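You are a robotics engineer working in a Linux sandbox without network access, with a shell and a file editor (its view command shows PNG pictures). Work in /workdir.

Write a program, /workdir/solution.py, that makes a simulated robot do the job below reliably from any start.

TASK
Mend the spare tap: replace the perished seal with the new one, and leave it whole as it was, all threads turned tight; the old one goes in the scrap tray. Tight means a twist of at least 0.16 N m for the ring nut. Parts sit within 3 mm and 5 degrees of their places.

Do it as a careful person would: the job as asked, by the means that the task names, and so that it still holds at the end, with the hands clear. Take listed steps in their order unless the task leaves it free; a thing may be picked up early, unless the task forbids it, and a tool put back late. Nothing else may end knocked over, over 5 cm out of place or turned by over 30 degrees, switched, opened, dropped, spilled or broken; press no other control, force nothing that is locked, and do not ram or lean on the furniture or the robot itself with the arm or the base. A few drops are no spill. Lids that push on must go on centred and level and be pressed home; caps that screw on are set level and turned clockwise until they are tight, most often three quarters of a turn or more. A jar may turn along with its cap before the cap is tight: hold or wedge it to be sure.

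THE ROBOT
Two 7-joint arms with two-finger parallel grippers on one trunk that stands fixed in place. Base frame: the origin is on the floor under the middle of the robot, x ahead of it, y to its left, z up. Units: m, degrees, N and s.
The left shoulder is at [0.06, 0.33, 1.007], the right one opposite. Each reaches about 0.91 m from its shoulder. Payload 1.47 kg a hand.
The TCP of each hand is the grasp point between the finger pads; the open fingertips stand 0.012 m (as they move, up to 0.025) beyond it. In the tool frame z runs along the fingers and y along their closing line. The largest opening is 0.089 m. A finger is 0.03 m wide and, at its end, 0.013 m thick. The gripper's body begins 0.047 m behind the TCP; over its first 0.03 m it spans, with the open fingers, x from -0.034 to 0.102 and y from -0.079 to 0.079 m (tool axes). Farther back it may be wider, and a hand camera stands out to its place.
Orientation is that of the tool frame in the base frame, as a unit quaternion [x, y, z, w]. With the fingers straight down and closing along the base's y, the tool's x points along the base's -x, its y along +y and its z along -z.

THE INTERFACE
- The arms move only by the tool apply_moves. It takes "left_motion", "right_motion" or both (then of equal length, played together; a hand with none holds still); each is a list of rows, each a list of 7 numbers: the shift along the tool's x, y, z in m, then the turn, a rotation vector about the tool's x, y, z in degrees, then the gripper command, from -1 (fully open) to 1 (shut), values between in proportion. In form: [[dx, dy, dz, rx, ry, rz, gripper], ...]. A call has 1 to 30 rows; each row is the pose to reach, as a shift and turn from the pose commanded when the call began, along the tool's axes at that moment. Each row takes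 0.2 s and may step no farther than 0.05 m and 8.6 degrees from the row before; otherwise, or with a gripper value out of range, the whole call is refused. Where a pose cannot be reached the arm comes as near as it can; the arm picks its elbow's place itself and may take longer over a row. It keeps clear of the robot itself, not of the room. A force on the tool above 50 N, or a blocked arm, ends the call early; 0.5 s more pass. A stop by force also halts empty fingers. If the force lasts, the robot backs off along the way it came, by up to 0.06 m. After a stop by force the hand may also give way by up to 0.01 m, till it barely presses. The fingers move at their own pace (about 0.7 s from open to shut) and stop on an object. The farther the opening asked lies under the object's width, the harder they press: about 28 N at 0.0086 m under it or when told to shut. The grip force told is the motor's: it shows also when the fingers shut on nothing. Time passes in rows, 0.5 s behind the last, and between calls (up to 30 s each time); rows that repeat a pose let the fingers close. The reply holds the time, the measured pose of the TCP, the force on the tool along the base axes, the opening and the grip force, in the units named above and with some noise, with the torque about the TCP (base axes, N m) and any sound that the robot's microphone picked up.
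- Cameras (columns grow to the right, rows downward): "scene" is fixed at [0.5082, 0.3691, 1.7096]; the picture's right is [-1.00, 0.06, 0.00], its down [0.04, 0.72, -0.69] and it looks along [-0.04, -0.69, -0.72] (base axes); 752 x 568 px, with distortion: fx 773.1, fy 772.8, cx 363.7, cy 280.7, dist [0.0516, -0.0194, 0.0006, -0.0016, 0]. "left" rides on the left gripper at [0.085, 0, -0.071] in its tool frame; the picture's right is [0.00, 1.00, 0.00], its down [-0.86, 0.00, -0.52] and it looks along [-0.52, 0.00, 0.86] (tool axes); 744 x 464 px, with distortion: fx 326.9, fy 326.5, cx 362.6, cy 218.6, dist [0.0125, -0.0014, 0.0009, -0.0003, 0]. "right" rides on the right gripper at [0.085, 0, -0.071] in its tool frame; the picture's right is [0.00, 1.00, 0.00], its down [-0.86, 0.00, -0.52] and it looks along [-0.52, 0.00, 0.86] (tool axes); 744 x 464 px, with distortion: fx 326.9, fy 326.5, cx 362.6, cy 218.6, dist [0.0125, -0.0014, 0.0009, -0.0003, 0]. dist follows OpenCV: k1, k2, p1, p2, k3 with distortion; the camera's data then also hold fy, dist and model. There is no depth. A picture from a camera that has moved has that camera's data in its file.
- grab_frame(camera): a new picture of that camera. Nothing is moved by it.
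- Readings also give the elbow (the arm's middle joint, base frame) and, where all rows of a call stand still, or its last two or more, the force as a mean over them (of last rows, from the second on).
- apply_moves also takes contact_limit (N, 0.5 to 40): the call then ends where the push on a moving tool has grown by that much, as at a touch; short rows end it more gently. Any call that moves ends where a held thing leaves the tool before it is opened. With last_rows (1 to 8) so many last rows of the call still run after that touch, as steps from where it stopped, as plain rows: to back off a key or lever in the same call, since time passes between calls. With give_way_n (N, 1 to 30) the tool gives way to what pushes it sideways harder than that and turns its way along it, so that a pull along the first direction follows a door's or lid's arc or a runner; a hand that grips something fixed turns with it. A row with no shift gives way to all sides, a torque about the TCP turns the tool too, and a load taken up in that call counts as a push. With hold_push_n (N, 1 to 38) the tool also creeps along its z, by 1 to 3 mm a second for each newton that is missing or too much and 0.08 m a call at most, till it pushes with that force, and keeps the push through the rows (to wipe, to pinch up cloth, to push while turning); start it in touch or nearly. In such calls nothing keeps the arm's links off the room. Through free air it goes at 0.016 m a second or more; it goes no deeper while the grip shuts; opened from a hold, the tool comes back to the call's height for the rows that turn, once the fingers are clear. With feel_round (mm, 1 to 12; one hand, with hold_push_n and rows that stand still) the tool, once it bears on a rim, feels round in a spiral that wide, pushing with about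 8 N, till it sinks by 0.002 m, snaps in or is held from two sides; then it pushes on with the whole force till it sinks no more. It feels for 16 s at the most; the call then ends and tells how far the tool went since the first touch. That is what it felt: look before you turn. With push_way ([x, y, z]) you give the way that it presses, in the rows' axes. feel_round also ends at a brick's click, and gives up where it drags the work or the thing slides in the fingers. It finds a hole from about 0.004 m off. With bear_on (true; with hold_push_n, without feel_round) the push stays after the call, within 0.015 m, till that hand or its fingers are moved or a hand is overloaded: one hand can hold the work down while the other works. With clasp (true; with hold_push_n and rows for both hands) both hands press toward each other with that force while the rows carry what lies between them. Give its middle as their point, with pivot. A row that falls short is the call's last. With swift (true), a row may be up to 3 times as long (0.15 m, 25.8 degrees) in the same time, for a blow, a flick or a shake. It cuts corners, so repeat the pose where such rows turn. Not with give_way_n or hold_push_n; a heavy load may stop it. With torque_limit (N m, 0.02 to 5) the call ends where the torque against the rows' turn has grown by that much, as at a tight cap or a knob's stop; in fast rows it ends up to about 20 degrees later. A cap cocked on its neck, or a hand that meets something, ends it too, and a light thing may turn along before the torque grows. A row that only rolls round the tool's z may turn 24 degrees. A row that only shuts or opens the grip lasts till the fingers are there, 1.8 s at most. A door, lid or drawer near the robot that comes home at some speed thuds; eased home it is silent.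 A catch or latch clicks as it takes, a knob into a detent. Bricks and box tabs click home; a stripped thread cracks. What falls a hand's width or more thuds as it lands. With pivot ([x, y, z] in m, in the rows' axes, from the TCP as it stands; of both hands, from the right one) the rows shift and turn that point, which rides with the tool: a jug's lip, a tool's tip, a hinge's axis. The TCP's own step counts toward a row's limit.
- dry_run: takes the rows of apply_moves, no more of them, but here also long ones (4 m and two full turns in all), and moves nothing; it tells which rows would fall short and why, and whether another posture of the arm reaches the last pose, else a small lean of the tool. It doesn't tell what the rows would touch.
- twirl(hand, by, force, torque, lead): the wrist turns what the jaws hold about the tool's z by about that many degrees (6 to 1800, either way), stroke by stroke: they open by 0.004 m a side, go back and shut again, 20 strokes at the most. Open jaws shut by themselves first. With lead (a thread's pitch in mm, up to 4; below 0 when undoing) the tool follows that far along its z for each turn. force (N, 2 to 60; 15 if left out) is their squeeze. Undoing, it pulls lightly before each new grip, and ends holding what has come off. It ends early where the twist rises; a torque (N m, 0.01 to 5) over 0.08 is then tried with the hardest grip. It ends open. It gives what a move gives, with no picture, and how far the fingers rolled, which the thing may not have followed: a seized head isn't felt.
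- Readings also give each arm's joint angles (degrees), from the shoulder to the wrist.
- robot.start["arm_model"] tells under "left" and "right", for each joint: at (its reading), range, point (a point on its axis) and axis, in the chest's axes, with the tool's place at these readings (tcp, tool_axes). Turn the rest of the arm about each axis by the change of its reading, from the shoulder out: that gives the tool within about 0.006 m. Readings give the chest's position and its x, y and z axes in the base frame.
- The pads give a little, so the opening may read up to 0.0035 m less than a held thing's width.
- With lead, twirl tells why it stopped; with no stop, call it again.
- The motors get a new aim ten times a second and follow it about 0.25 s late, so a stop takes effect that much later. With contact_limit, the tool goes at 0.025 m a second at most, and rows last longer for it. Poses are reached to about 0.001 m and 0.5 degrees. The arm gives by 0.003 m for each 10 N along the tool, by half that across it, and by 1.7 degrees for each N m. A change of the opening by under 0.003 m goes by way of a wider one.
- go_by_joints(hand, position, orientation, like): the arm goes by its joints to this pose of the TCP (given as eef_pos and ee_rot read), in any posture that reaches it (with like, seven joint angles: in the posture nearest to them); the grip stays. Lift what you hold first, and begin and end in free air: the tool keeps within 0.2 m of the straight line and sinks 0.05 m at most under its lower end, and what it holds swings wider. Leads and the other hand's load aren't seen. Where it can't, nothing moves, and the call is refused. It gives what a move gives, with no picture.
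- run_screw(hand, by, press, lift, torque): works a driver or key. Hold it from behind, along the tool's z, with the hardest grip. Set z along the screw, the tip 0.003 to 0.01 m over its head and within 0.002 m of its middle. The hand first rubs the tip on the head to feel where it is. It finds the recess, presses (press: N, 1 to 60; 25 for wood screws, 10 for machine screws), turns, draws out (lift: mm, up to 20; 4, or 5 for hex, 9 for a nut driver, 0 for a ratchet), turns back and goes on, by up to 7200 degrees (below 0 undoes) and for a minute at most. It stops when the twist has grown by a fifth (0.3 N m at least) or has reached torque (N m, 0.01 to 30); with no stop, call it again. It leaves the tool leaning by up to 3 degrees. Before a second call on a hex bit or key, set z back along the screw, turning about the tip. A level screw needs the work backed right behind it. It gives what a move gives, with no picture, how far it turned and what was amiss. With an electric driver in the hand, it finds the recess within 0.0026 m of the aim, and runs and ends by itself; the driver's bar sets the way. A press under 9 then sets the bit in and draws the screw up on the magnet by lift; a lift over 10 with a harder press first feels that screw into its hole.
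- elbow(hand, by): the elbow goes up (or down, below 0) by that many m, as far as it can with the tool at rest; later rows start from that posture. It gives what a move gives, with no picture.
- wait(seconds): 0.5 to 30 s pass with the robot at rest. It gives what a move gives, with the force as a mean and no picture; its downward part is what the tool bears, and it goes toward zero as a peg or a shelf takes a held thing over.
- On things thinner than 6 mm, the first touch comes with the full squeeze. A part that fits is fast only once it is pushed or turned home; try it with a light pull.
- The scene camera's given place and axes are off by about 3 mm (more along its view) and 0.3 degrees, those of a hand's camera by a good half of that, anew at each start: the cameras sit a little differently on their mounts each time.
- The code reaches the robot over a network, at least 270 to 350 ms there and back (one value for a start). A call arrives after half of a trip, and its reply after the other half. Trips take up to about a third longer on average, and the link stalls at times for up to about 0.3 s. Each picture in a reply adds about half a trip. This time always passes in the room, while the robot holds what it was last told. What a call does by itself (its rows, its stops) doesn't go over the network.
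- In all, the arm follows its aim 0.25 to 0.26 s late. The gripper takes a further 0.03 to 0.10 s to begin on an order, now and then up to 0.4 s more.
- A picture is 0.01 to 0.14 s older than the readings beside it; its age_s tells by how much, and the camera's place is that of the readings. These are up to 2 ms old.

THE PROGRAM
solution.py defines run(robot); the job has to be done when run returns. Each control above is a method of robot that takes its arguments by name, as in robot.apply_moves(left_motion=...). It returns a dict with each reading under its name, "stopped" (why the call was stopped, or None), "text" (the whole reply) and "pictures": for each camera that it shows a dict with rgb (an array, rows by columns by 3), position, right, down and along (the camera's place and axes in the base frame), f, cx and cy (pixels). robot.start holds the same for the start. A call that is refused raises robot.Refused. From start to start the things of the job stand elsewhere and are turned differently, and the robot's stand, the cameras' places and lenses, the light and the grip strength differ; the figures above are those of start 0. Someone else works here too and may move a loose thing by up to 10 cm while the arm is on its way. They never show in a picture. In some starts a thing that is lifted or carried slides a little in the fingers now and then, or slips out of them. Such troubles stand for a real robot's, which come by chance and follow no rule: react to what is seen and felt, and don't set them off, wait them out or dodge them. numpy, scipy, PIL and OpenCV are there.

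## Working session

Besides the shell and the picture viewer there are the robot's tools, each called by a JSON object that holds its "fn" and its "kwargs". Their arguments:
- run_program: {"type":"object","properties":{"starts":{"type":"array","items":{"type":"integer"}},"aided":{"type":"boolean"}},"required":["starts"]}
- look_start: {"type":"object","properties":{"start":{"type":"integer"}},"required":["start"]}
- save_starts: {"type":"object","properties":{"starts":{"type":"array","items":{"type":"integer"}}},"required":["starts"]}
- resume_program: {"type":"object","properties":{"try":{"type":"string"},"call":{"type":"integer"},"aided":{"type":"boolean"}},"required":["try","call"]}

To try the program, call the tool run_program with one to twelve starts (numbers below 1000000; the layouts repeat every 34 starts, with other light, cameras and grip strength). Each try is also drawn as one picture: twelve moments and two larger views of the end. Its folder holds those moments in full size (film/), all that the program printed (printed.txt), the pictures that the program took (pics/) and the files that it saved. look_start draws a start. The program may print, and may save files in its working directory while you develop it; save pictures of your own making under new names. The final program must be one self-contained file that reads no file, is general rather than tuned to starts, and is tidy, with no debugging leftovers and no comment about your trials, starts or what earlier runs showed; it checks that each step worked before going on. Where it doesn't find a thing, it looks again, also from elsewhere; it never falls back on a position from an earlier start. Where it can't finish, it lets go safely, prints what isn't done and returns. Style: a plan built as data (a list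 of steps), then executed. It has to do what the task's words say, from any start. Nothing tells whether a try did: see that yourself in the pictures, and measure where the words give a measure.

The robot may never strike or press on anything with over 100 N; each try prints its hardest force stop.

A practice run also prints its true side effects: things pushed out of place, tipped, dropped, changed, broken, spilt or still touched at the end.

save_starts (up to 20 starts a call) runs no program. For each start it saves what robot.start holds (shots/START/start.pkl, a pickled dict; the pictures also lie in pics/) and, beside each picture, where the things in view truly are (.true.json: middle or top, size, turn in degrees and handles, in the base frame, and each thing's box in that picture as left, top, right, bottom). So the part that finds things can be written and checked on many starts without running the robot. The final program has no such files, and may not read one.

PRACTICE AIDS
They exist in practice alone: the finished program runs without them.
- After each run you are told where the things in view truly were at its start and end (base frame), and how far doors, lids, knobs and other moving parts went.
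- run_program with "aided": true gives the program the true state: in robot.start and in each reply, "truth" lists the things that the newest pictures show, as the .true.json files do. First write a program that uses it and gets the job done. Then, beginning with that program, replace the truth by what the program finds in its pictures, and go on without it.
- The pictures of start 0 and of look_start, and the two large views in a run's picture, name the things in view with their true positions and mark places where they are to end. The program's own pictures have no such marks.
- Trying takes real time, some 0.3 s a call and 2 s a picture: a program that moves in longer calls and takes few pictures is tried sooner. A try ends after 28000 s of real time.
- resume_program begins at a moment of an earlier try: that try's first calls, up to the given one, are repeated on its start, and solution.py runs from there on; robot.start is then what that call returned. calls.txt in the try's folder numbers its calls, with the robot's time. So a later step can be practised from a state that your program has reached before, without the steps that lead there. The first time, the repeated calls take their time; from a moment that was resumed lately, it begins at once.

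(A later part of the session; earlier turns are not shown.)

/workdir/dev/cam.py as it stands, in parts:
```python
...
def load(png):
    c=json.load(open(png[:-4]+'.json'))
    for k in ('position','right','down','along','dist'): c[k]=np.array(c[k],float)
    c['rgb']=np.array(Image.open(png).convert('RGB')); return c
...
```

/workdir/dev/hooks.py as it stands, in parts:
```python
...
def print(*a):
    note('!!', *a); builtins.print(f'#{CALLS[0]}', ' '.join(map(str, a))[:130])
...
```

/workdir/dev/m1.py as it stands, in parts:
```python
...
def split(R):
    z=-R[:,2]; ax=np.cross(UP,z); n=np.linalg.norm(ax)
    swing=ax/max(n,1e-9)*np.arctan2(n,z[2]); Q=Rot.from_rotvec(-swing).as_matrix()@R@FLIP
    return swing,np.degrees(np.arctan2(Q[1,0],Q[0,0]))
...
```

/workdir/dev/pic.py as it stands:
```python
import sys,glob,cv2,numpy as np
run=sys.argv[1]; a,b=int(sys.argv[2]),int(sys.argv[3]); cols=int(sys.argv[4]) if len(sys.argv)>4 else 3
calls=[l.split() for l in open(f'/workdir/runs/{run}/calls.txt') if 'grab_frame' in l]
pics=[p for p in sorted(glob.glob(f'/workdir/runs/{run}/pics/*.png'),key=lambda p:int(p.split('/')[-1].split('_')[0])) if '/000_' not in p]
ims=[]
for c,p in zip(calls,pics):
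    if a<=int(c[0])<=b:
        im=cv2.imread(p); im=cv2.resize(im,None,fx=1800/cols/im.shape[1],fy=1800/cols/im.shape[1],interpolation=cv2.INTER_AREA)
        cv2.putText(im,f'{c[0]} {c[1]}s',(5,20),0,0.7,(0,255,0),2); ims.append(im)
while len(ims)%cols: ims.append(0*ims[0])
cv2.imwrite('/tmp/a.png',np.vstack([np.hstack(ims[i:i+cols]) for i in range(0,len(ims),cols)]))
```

```bash
cd /workdir; awk '$1>=85 && $1<=120' runs/054_start666/calls.txt | awk '{printf "%s:%s:%s  ", $1,$2,substr($4,1,2)}'; echo; ls runs/054_start666/film; python3 dev/pic.py 054_start666 85 120 4; cp /tmp/a.png /tmp/a1.png; python3 dev/pic.py 053_start613 290 342 6; cp /tmp/a.png /tmp/a2.png; python3 - <<'E'
import glob,json,numpy as np
run='054_start666'
calls=[l.split() for l in open(f'/workdir/runs/{run}/calls.txt') if 'grab_frame' in l]
P=[p for p in sorted(glob.glob(f'/workdir/runs/{run}/pics/*.png'),key=lambda p:int(p.split('/')[-1].split('_')[0])) if '/000_' not in p]
for c,p in zip(calls,P):
    if 85<=int(c[0])<=120:
        d=json.load(open(p[:-3]+'json')); A=np.transpose([d['right'],d['down'],d['along']]); C=np.transpose([[0,1,0],[-.8557,0,-.5176],[-.5176,0,.8557]]); R=A@C.T
        print(c[0],c[1],'tcp',(d['position']-R@[.085,0,-.071]).round(3),'x',R[:,0].round(2),'z',R[:,2].round(2))
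E
sed -n 84,125p src/d_arm.py; sed -n 218,294p src/d_arm.py
```

```text
85:232.9:ap  86:237.1:ap  87:238.6:ap  88:240.5:ap  89:244.8:ap  90:246.6:ap  91:250.7:ap  92:251.0:gr  93:260.0:ap  94:261.5:ap  95:263.7:ap  96:264.9:ap  97:267.0:ap  98:267.3:gr  99:271.7:ap  100:272.1:gr  101:274.4:ap  102:275.5:ap  103:279.1:ap  104:280.9:ap  105:286.6:ap  106:286.9:gr  107:294.6:go  108:301.6:ap  109:303.1:ap  110:303.4:gr  111:310.5:go  112:314.0:ap  113:315.7:ap  114:318.1:ap  115:319.3:ap  116:321.4:ap  117:321.7:gr  118:327.4:ap  119:330.5:ap  120:330.8:gr  
00_0s.png
01_25s.png
02_89s.png
03_120s.png
04_157s.png
05_201s.png
06_265s.png
07_328s.png
08_412s.png
09_537s.png
10_705s.png
11_855s.png
92 251.0 tcp [ 0.541 -0.06   1.102] x [-0.96 -0.29 -0.  ] z [ 0.  0. -1.]
98 267.3 tcp [ 0.437 -0.226  1.001] x [ 0.69  0.73 -0.01] z [-0.01 -0.   -1.  ]
100 272.1 tcp [ 0.541 -0.061  1.1  ] x [ 0.5   0.87 -0.  ] z [-0. -0. -1.]
106 286.9 tcp [ 0.541 -0.06   1.098] x [ 0.5   0.87 -0.  ] z [-0. -0. -1.]
110 303.4 tcp [ 0.674 -0.401  1.   ] x [ 0.5   0.87 -0.  ] z [-0. -0. -1.]
117 321.7 tcp [ 0.677 -0.4    1.001] x [-0.69  0.72 -0.  ] z [ 0.01  0.   -1.  ]
120 330.8 tcp [ 0.539 -0.004  1.1  ] x [ 0.02 -1.    0.  ] z [ 0. -0. -1.]
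        """The hand's yaw against the plane of the arm, which the last joint has to supply."""
        return wrap(swing_and_yaw(target)[1] - self.azimuth(target[:3, 3]))

    def wrist(self, target):
        """The wrist's centre: behind the hand and set off towards the shoulder."""
        along = target[:3, 2]
        behind = target[:3, 3] - 0.247 * along
        aside = self.shoulder - behind - along * (along @ (self.shoulder - behind))
        return behind + 0.076 * aside / np.linalg.norm(aside)

    def forearm(self, target):
        """Points on the forearm's axis, from the wrist on; it rises towards the elbow."""
        wrist = self.wrist(target)
        return wrist + np.outer([0, 0.07, 0.14], UP * 0.4 - heading(self.azimuth(wrist)))

    def stretch(self, target):
        """How far the wrist has to be from the shoulder."""
        return np.linalg.norm(self.wrist(target) - self.shoulder)

    def bend(self, target):
        """How far the wrist is from straight, where the elbow would swing about, and the roll that this takes up."""
        wrist = self.wrist(target) - self.shoulder
        span, ahead = np.linalg.norm(wrist), heading(bearing(wrist))
        at_wrist = np.arccos(min(1, (span ** 2 + FOREARM ** 2 - UPPER_ARM ** 2) / (2 * span * FOREARM)))
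        slope = np.arcsin(wrist[2] / span) - at_wrist - np.radians(FOREARM_CRANK)
        down, left = np.array([ahead * np.sin(slope) - UP * np.cos(slope), [-ahead[1], ahead[0], 0]]) @ target[:3, 2]
        return np.degrees([down + 0.5 * abs(left), 0.85 * np.arctan2(left, down)])

    def reaches(self, target):
        wrist = self.wrist(target) - self.shoulder
        if np.linalg.norm(wrist) > 0.64 or np.hypot(*wrist[:2]) < 0.17:
            return False
        twist, (bend, roll) = self.twist(target), self.bend(target)
        return bend > 0 and max(abs(twist), abs(twist + roll)) < self.ROLL_LIMIT

    def drawn_in(self, target):
        """The pose moved towards the shoulder until the arm is long enough for it."""
        for _ in range(40):
            if self.stretch(target) > 0.64:
                target = pose(heading(self.azimuth(target[:3, 3])) * -0.005) @ target
        return target

        self.send([np.zeros(6)])

    def change_posture(self, target, like):
        orientation = Rotation.from_matrix(target[:3, :3]).as_quat()
        self.reply = self.robot.go_by_joints(hand=self.side, position=target[:3, 3].tolist(),
                                             orientation=orientation.tolist(), like=[float(q) for q in like])
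        self.aim = self.measured
        if self.reply["stopped"]:
            raise Setback(self.reply["stopped"])

    def linkage(self, joints):
        """The tool's pose, its Jacobian and a point of each joint at these readings."""
        model, link, points, axes = self.model, self.chest, [], []
        for point, axis, change in zip(model["point"], model["axis"], joints - model["at"]):
            points.append(apply(link, point))
            axes.append(link[:3, :3] @ axis)
            swing = turn(axis * change)
            link = link @ pose(point - swing @ point, swing)
        hand = link @ pose(model["tcp"], model["tool_axes"].T)
        return hand, np.c_[np.cross(axes, hand[:3, 3] - points), axes].T, np.array(points)

    def follow(self, joints, target, rounds=3):
        """The joints that reach the target with the least movement, as the arm's own control finds them."""
        for _ in range(rounds):
            hand, jacobian, _ = self.linkage(joints)
            error = np.r_[target[:3, 3] - hand[:3, 3], cv2.Rodrigues(target[:3, :3] @ hand[:3, :3].T)[0].ravel()]
            change = np.degrees(jacobian.T @ np.linalg.solve(jacobian @ jacobian.T + 1e-5 * np.eye(6), error))
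            joints = joints + change / max(1, abs(change).max() / 15)
        return joints

    def strays(self, joints):
        """By how much a posture misses having the elbow up and no farther out than the shoulder, and the roll in range."""
        elbow, wrist = self.linkage(joints)[2][[3, 5]] - self.shoulder
        out, aside = -self.hand_sign * elbow[1], abs(elbow @ heading(bearing(wrist) + 90))
        return np.maximum([3 * (out - 0.025), aside - 0.09, (abs(joints[6]) - 172) / 200], 0).sum()

    def swivels(self, joints):
        """Runs of postures that swing the elbow ever farther round, either way, with the tool at rest."""
        for sense in 1, -1:
            steps = [joints]
            for _ in range(7):
                jacobian = self.linkage(steps[-1])[1]
                way = np.array([(-1) ** k * np.linalg.det(np.delete(jacobian, k, 1)) for k in range(7)])
                steps = [*steps, self.follow(steps[-1] + sense * 15 * way / abs(way).max(), self.aim)]
                yield steps

    def tuck(self, path):
        """Swings the elbow to where it will stray least along a path; tells for how many of its poses that will do."""
        def forecast(joints):
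            return np.array([self.strays(each) for each in accumulate(path, self.follow, initial=joints)])

        def cost(steps):
            ahead = np.average(forecast(steps[-1]), weights=0.9 ** np.arange(len(path) + 1))
            return ahead + 5e-4 * len(steps) + max(map(self.strays, steps))

        here, now = self.aim, self.reading("joint angles")
        if forecast(now).max() > 0.005:
            with suppress(self.robot.Refused):
                for joints in min([now], *self.swivels(now), key=cost)[1:]:
                    self.change_posture(here, joints)
        ahead = forecast(self.reading("joint angles"))
        return max(4, sum(np.maximum.accumulate(ahead[1:]) < ahead[0] + 0.02))

    def glide(self, *targets, pace, rest=2):
        """Moves through free air, minding the elbow on the way and for a descent at the end."""
        path = self.path(targets, pace)
        while path:
            count = self.tuck([*path, raised(path[-1], -0.07)])
            self.play(path[:count], rest)
            path = path[count:]

    def unfold(self, target):
        """Goes to a pose with the elbow up and the last joint mid-range."""
        half = self.hand_sign * self.azimuth(target[:3, 3]) / 2
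        self.change_posture(target, self.follow(np.array([half, -15, half, 80, 0, 90, 0]), target, 20))
```

View /workdir/runs/054_start666/film.png

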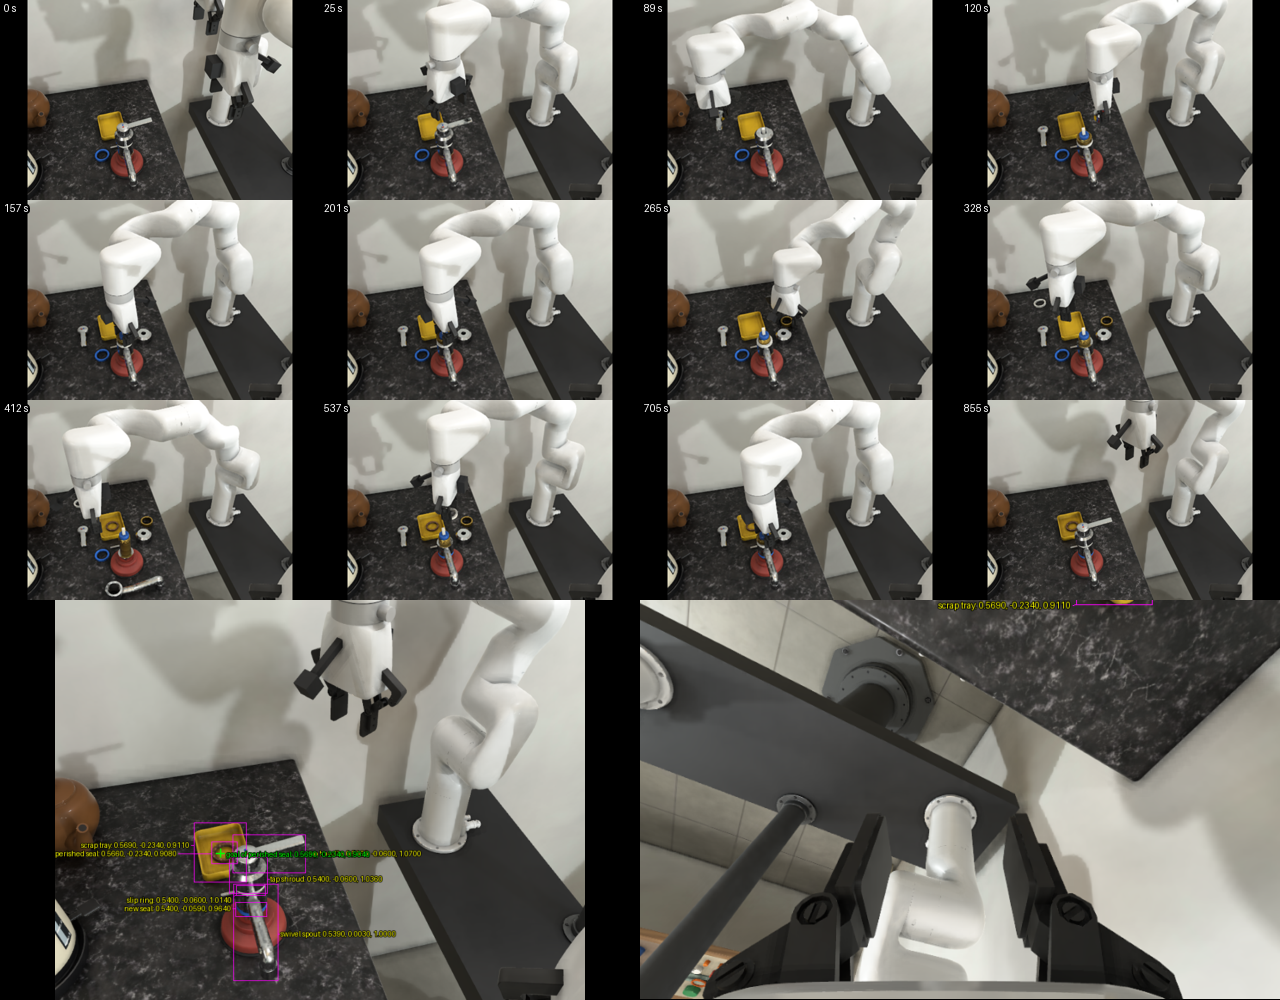

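View /tmp/a1.png

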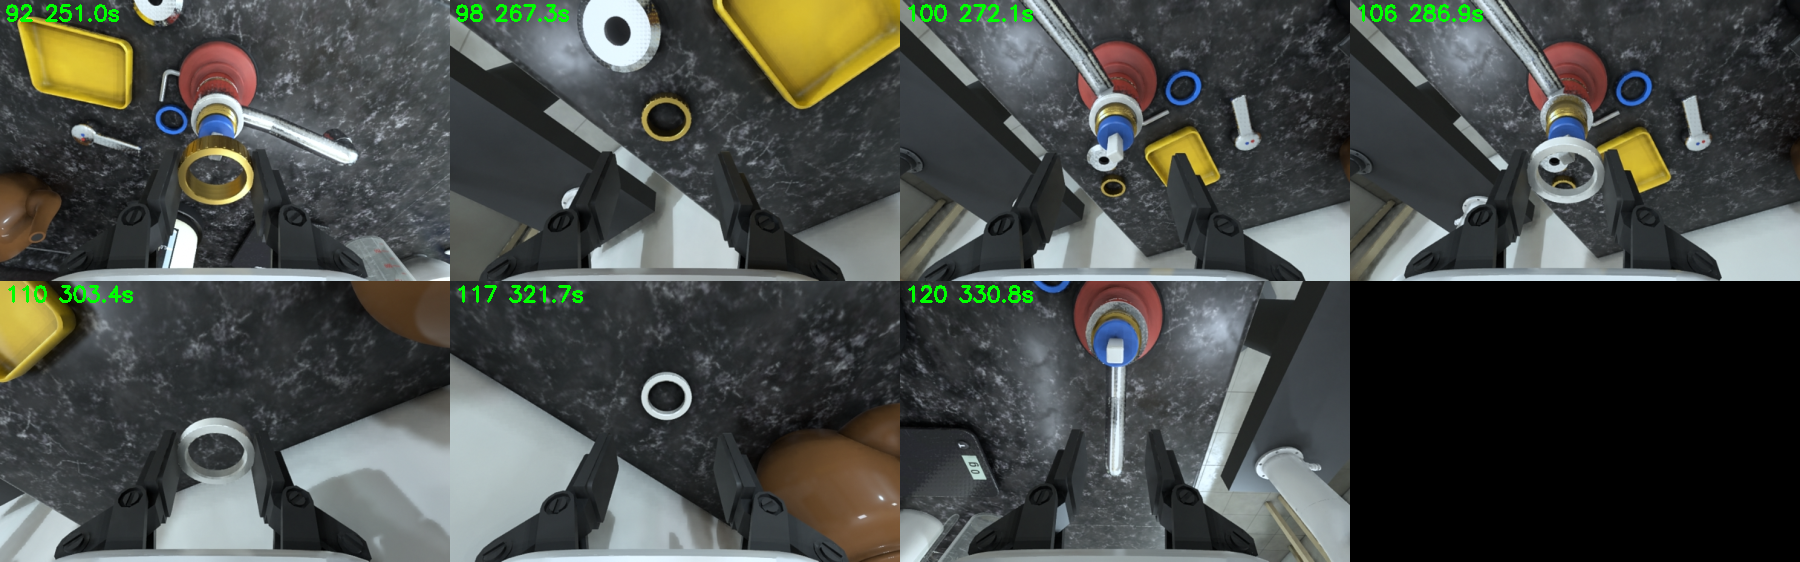

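View /tmp/a2.png

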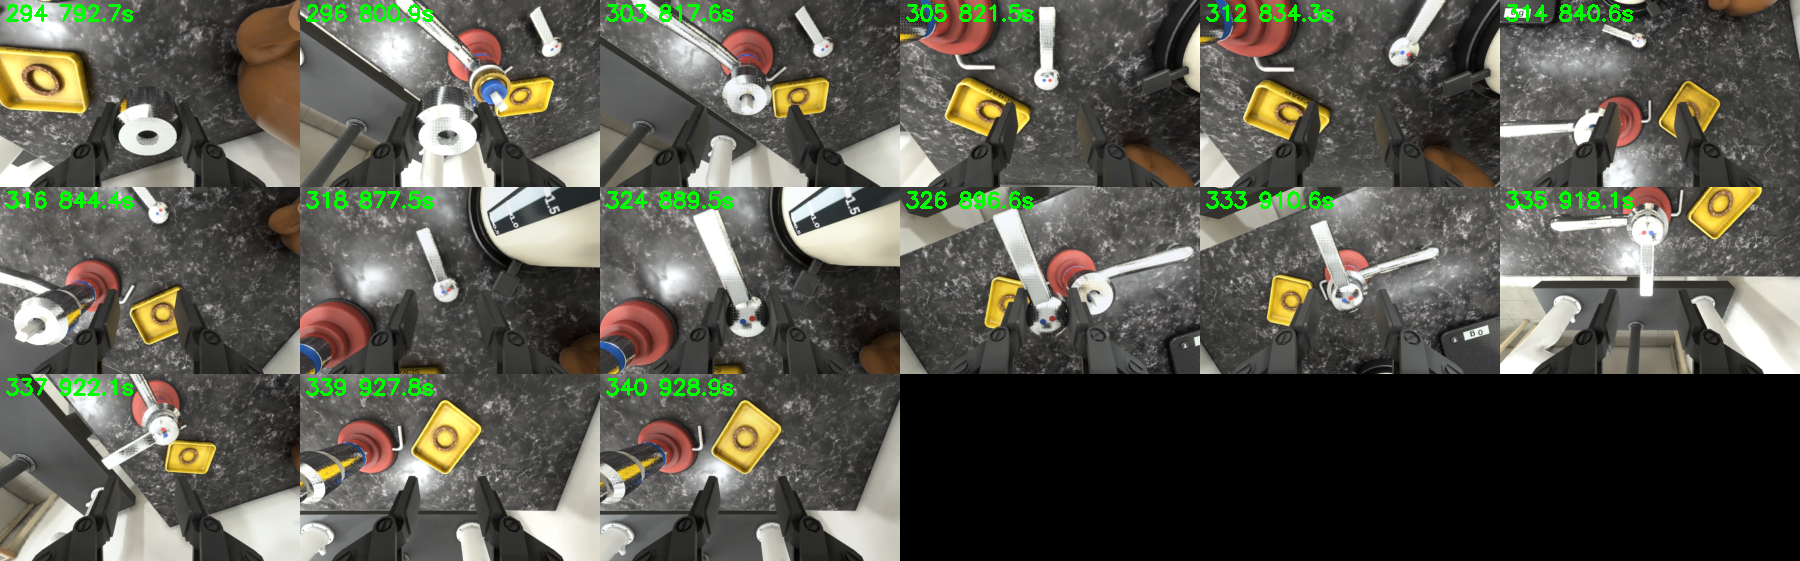

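```bash
cd /workdir; md5sum solution.py runs/053_start602/solution.py runs/054_start675/solution.py; sed -n 1,28p solution.py; grep -n -i -E "open\(|pickle|truth|start [0-9]|trial|debug|note" solution.py; grep -l "blocked" runs/0[4-5]*/printed.txt runs/0[4-5]*/log.txt 2>/dev/null; python3 - <<'E'
import cv2,glob,numpy as np
ims=[]
for r in sorted(glob.glob('/workdir/runs/05[34]_start*')):
    f=sorted(glob.glob(r+'/film/*.png'))[-1]; im=cv2.resize(cv2.imread(f),(380,287),interpolation=cv2.INTER_AREA); cv2.putText(im,r[-3:],(5,22),0,.8,(0,160,0),2); ims.append(im)
cv2.imwrite('/tmp/ends.png',np.vstack([np.hstack(ims[:5]),np.hstack(ims[5:10])]))
E
```

```text
0670842524e7f834e24ede934c9b6eab  solution.py
0670842524e7f834e24ede934c9b6eab  runs/053_start602/solution.py
0670842524e7f834e24ede934c9b6eab  runs/054_start675/solution.py
"""Mends the spare tap: strips it, changes the seal and puts it together again."""
import re
from contextlib import suppress
from copy import copy
from dataclasses import dataclass, field
from functools import cached_property, lru_cache
from itertools import accumulate, combinations, islice, product, takewhile

import cv2
import numpy as np
from scipy import ndimage
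from scipy.optimize import least_squares
from scipy.spatial.distance import cdist
from scipy.spatial.transform import Rotation


class Setback(Exception):
    """A step went wrong in a way that another go may mend."""


class Loss(Setback):
    """A thing was searched for all over the bench, in vain."""


# ---------------------------------------------------------------- geometry

UP = np.array([0.0, 0.0, 1.0])

runs/042_start236/printed.txt
runs/054_start666/printed.txt
runs/042_start236/log.txt
```

View /tmp/ends.png

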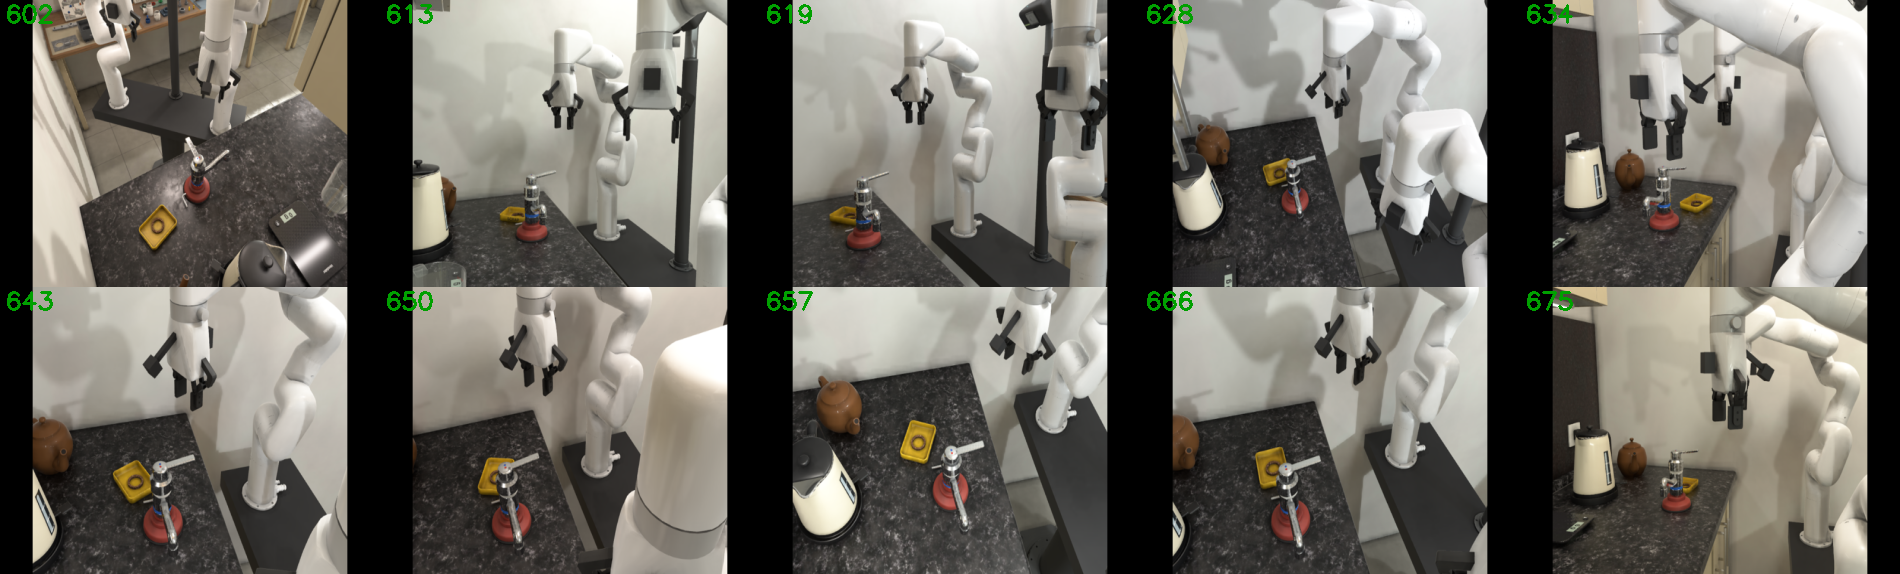

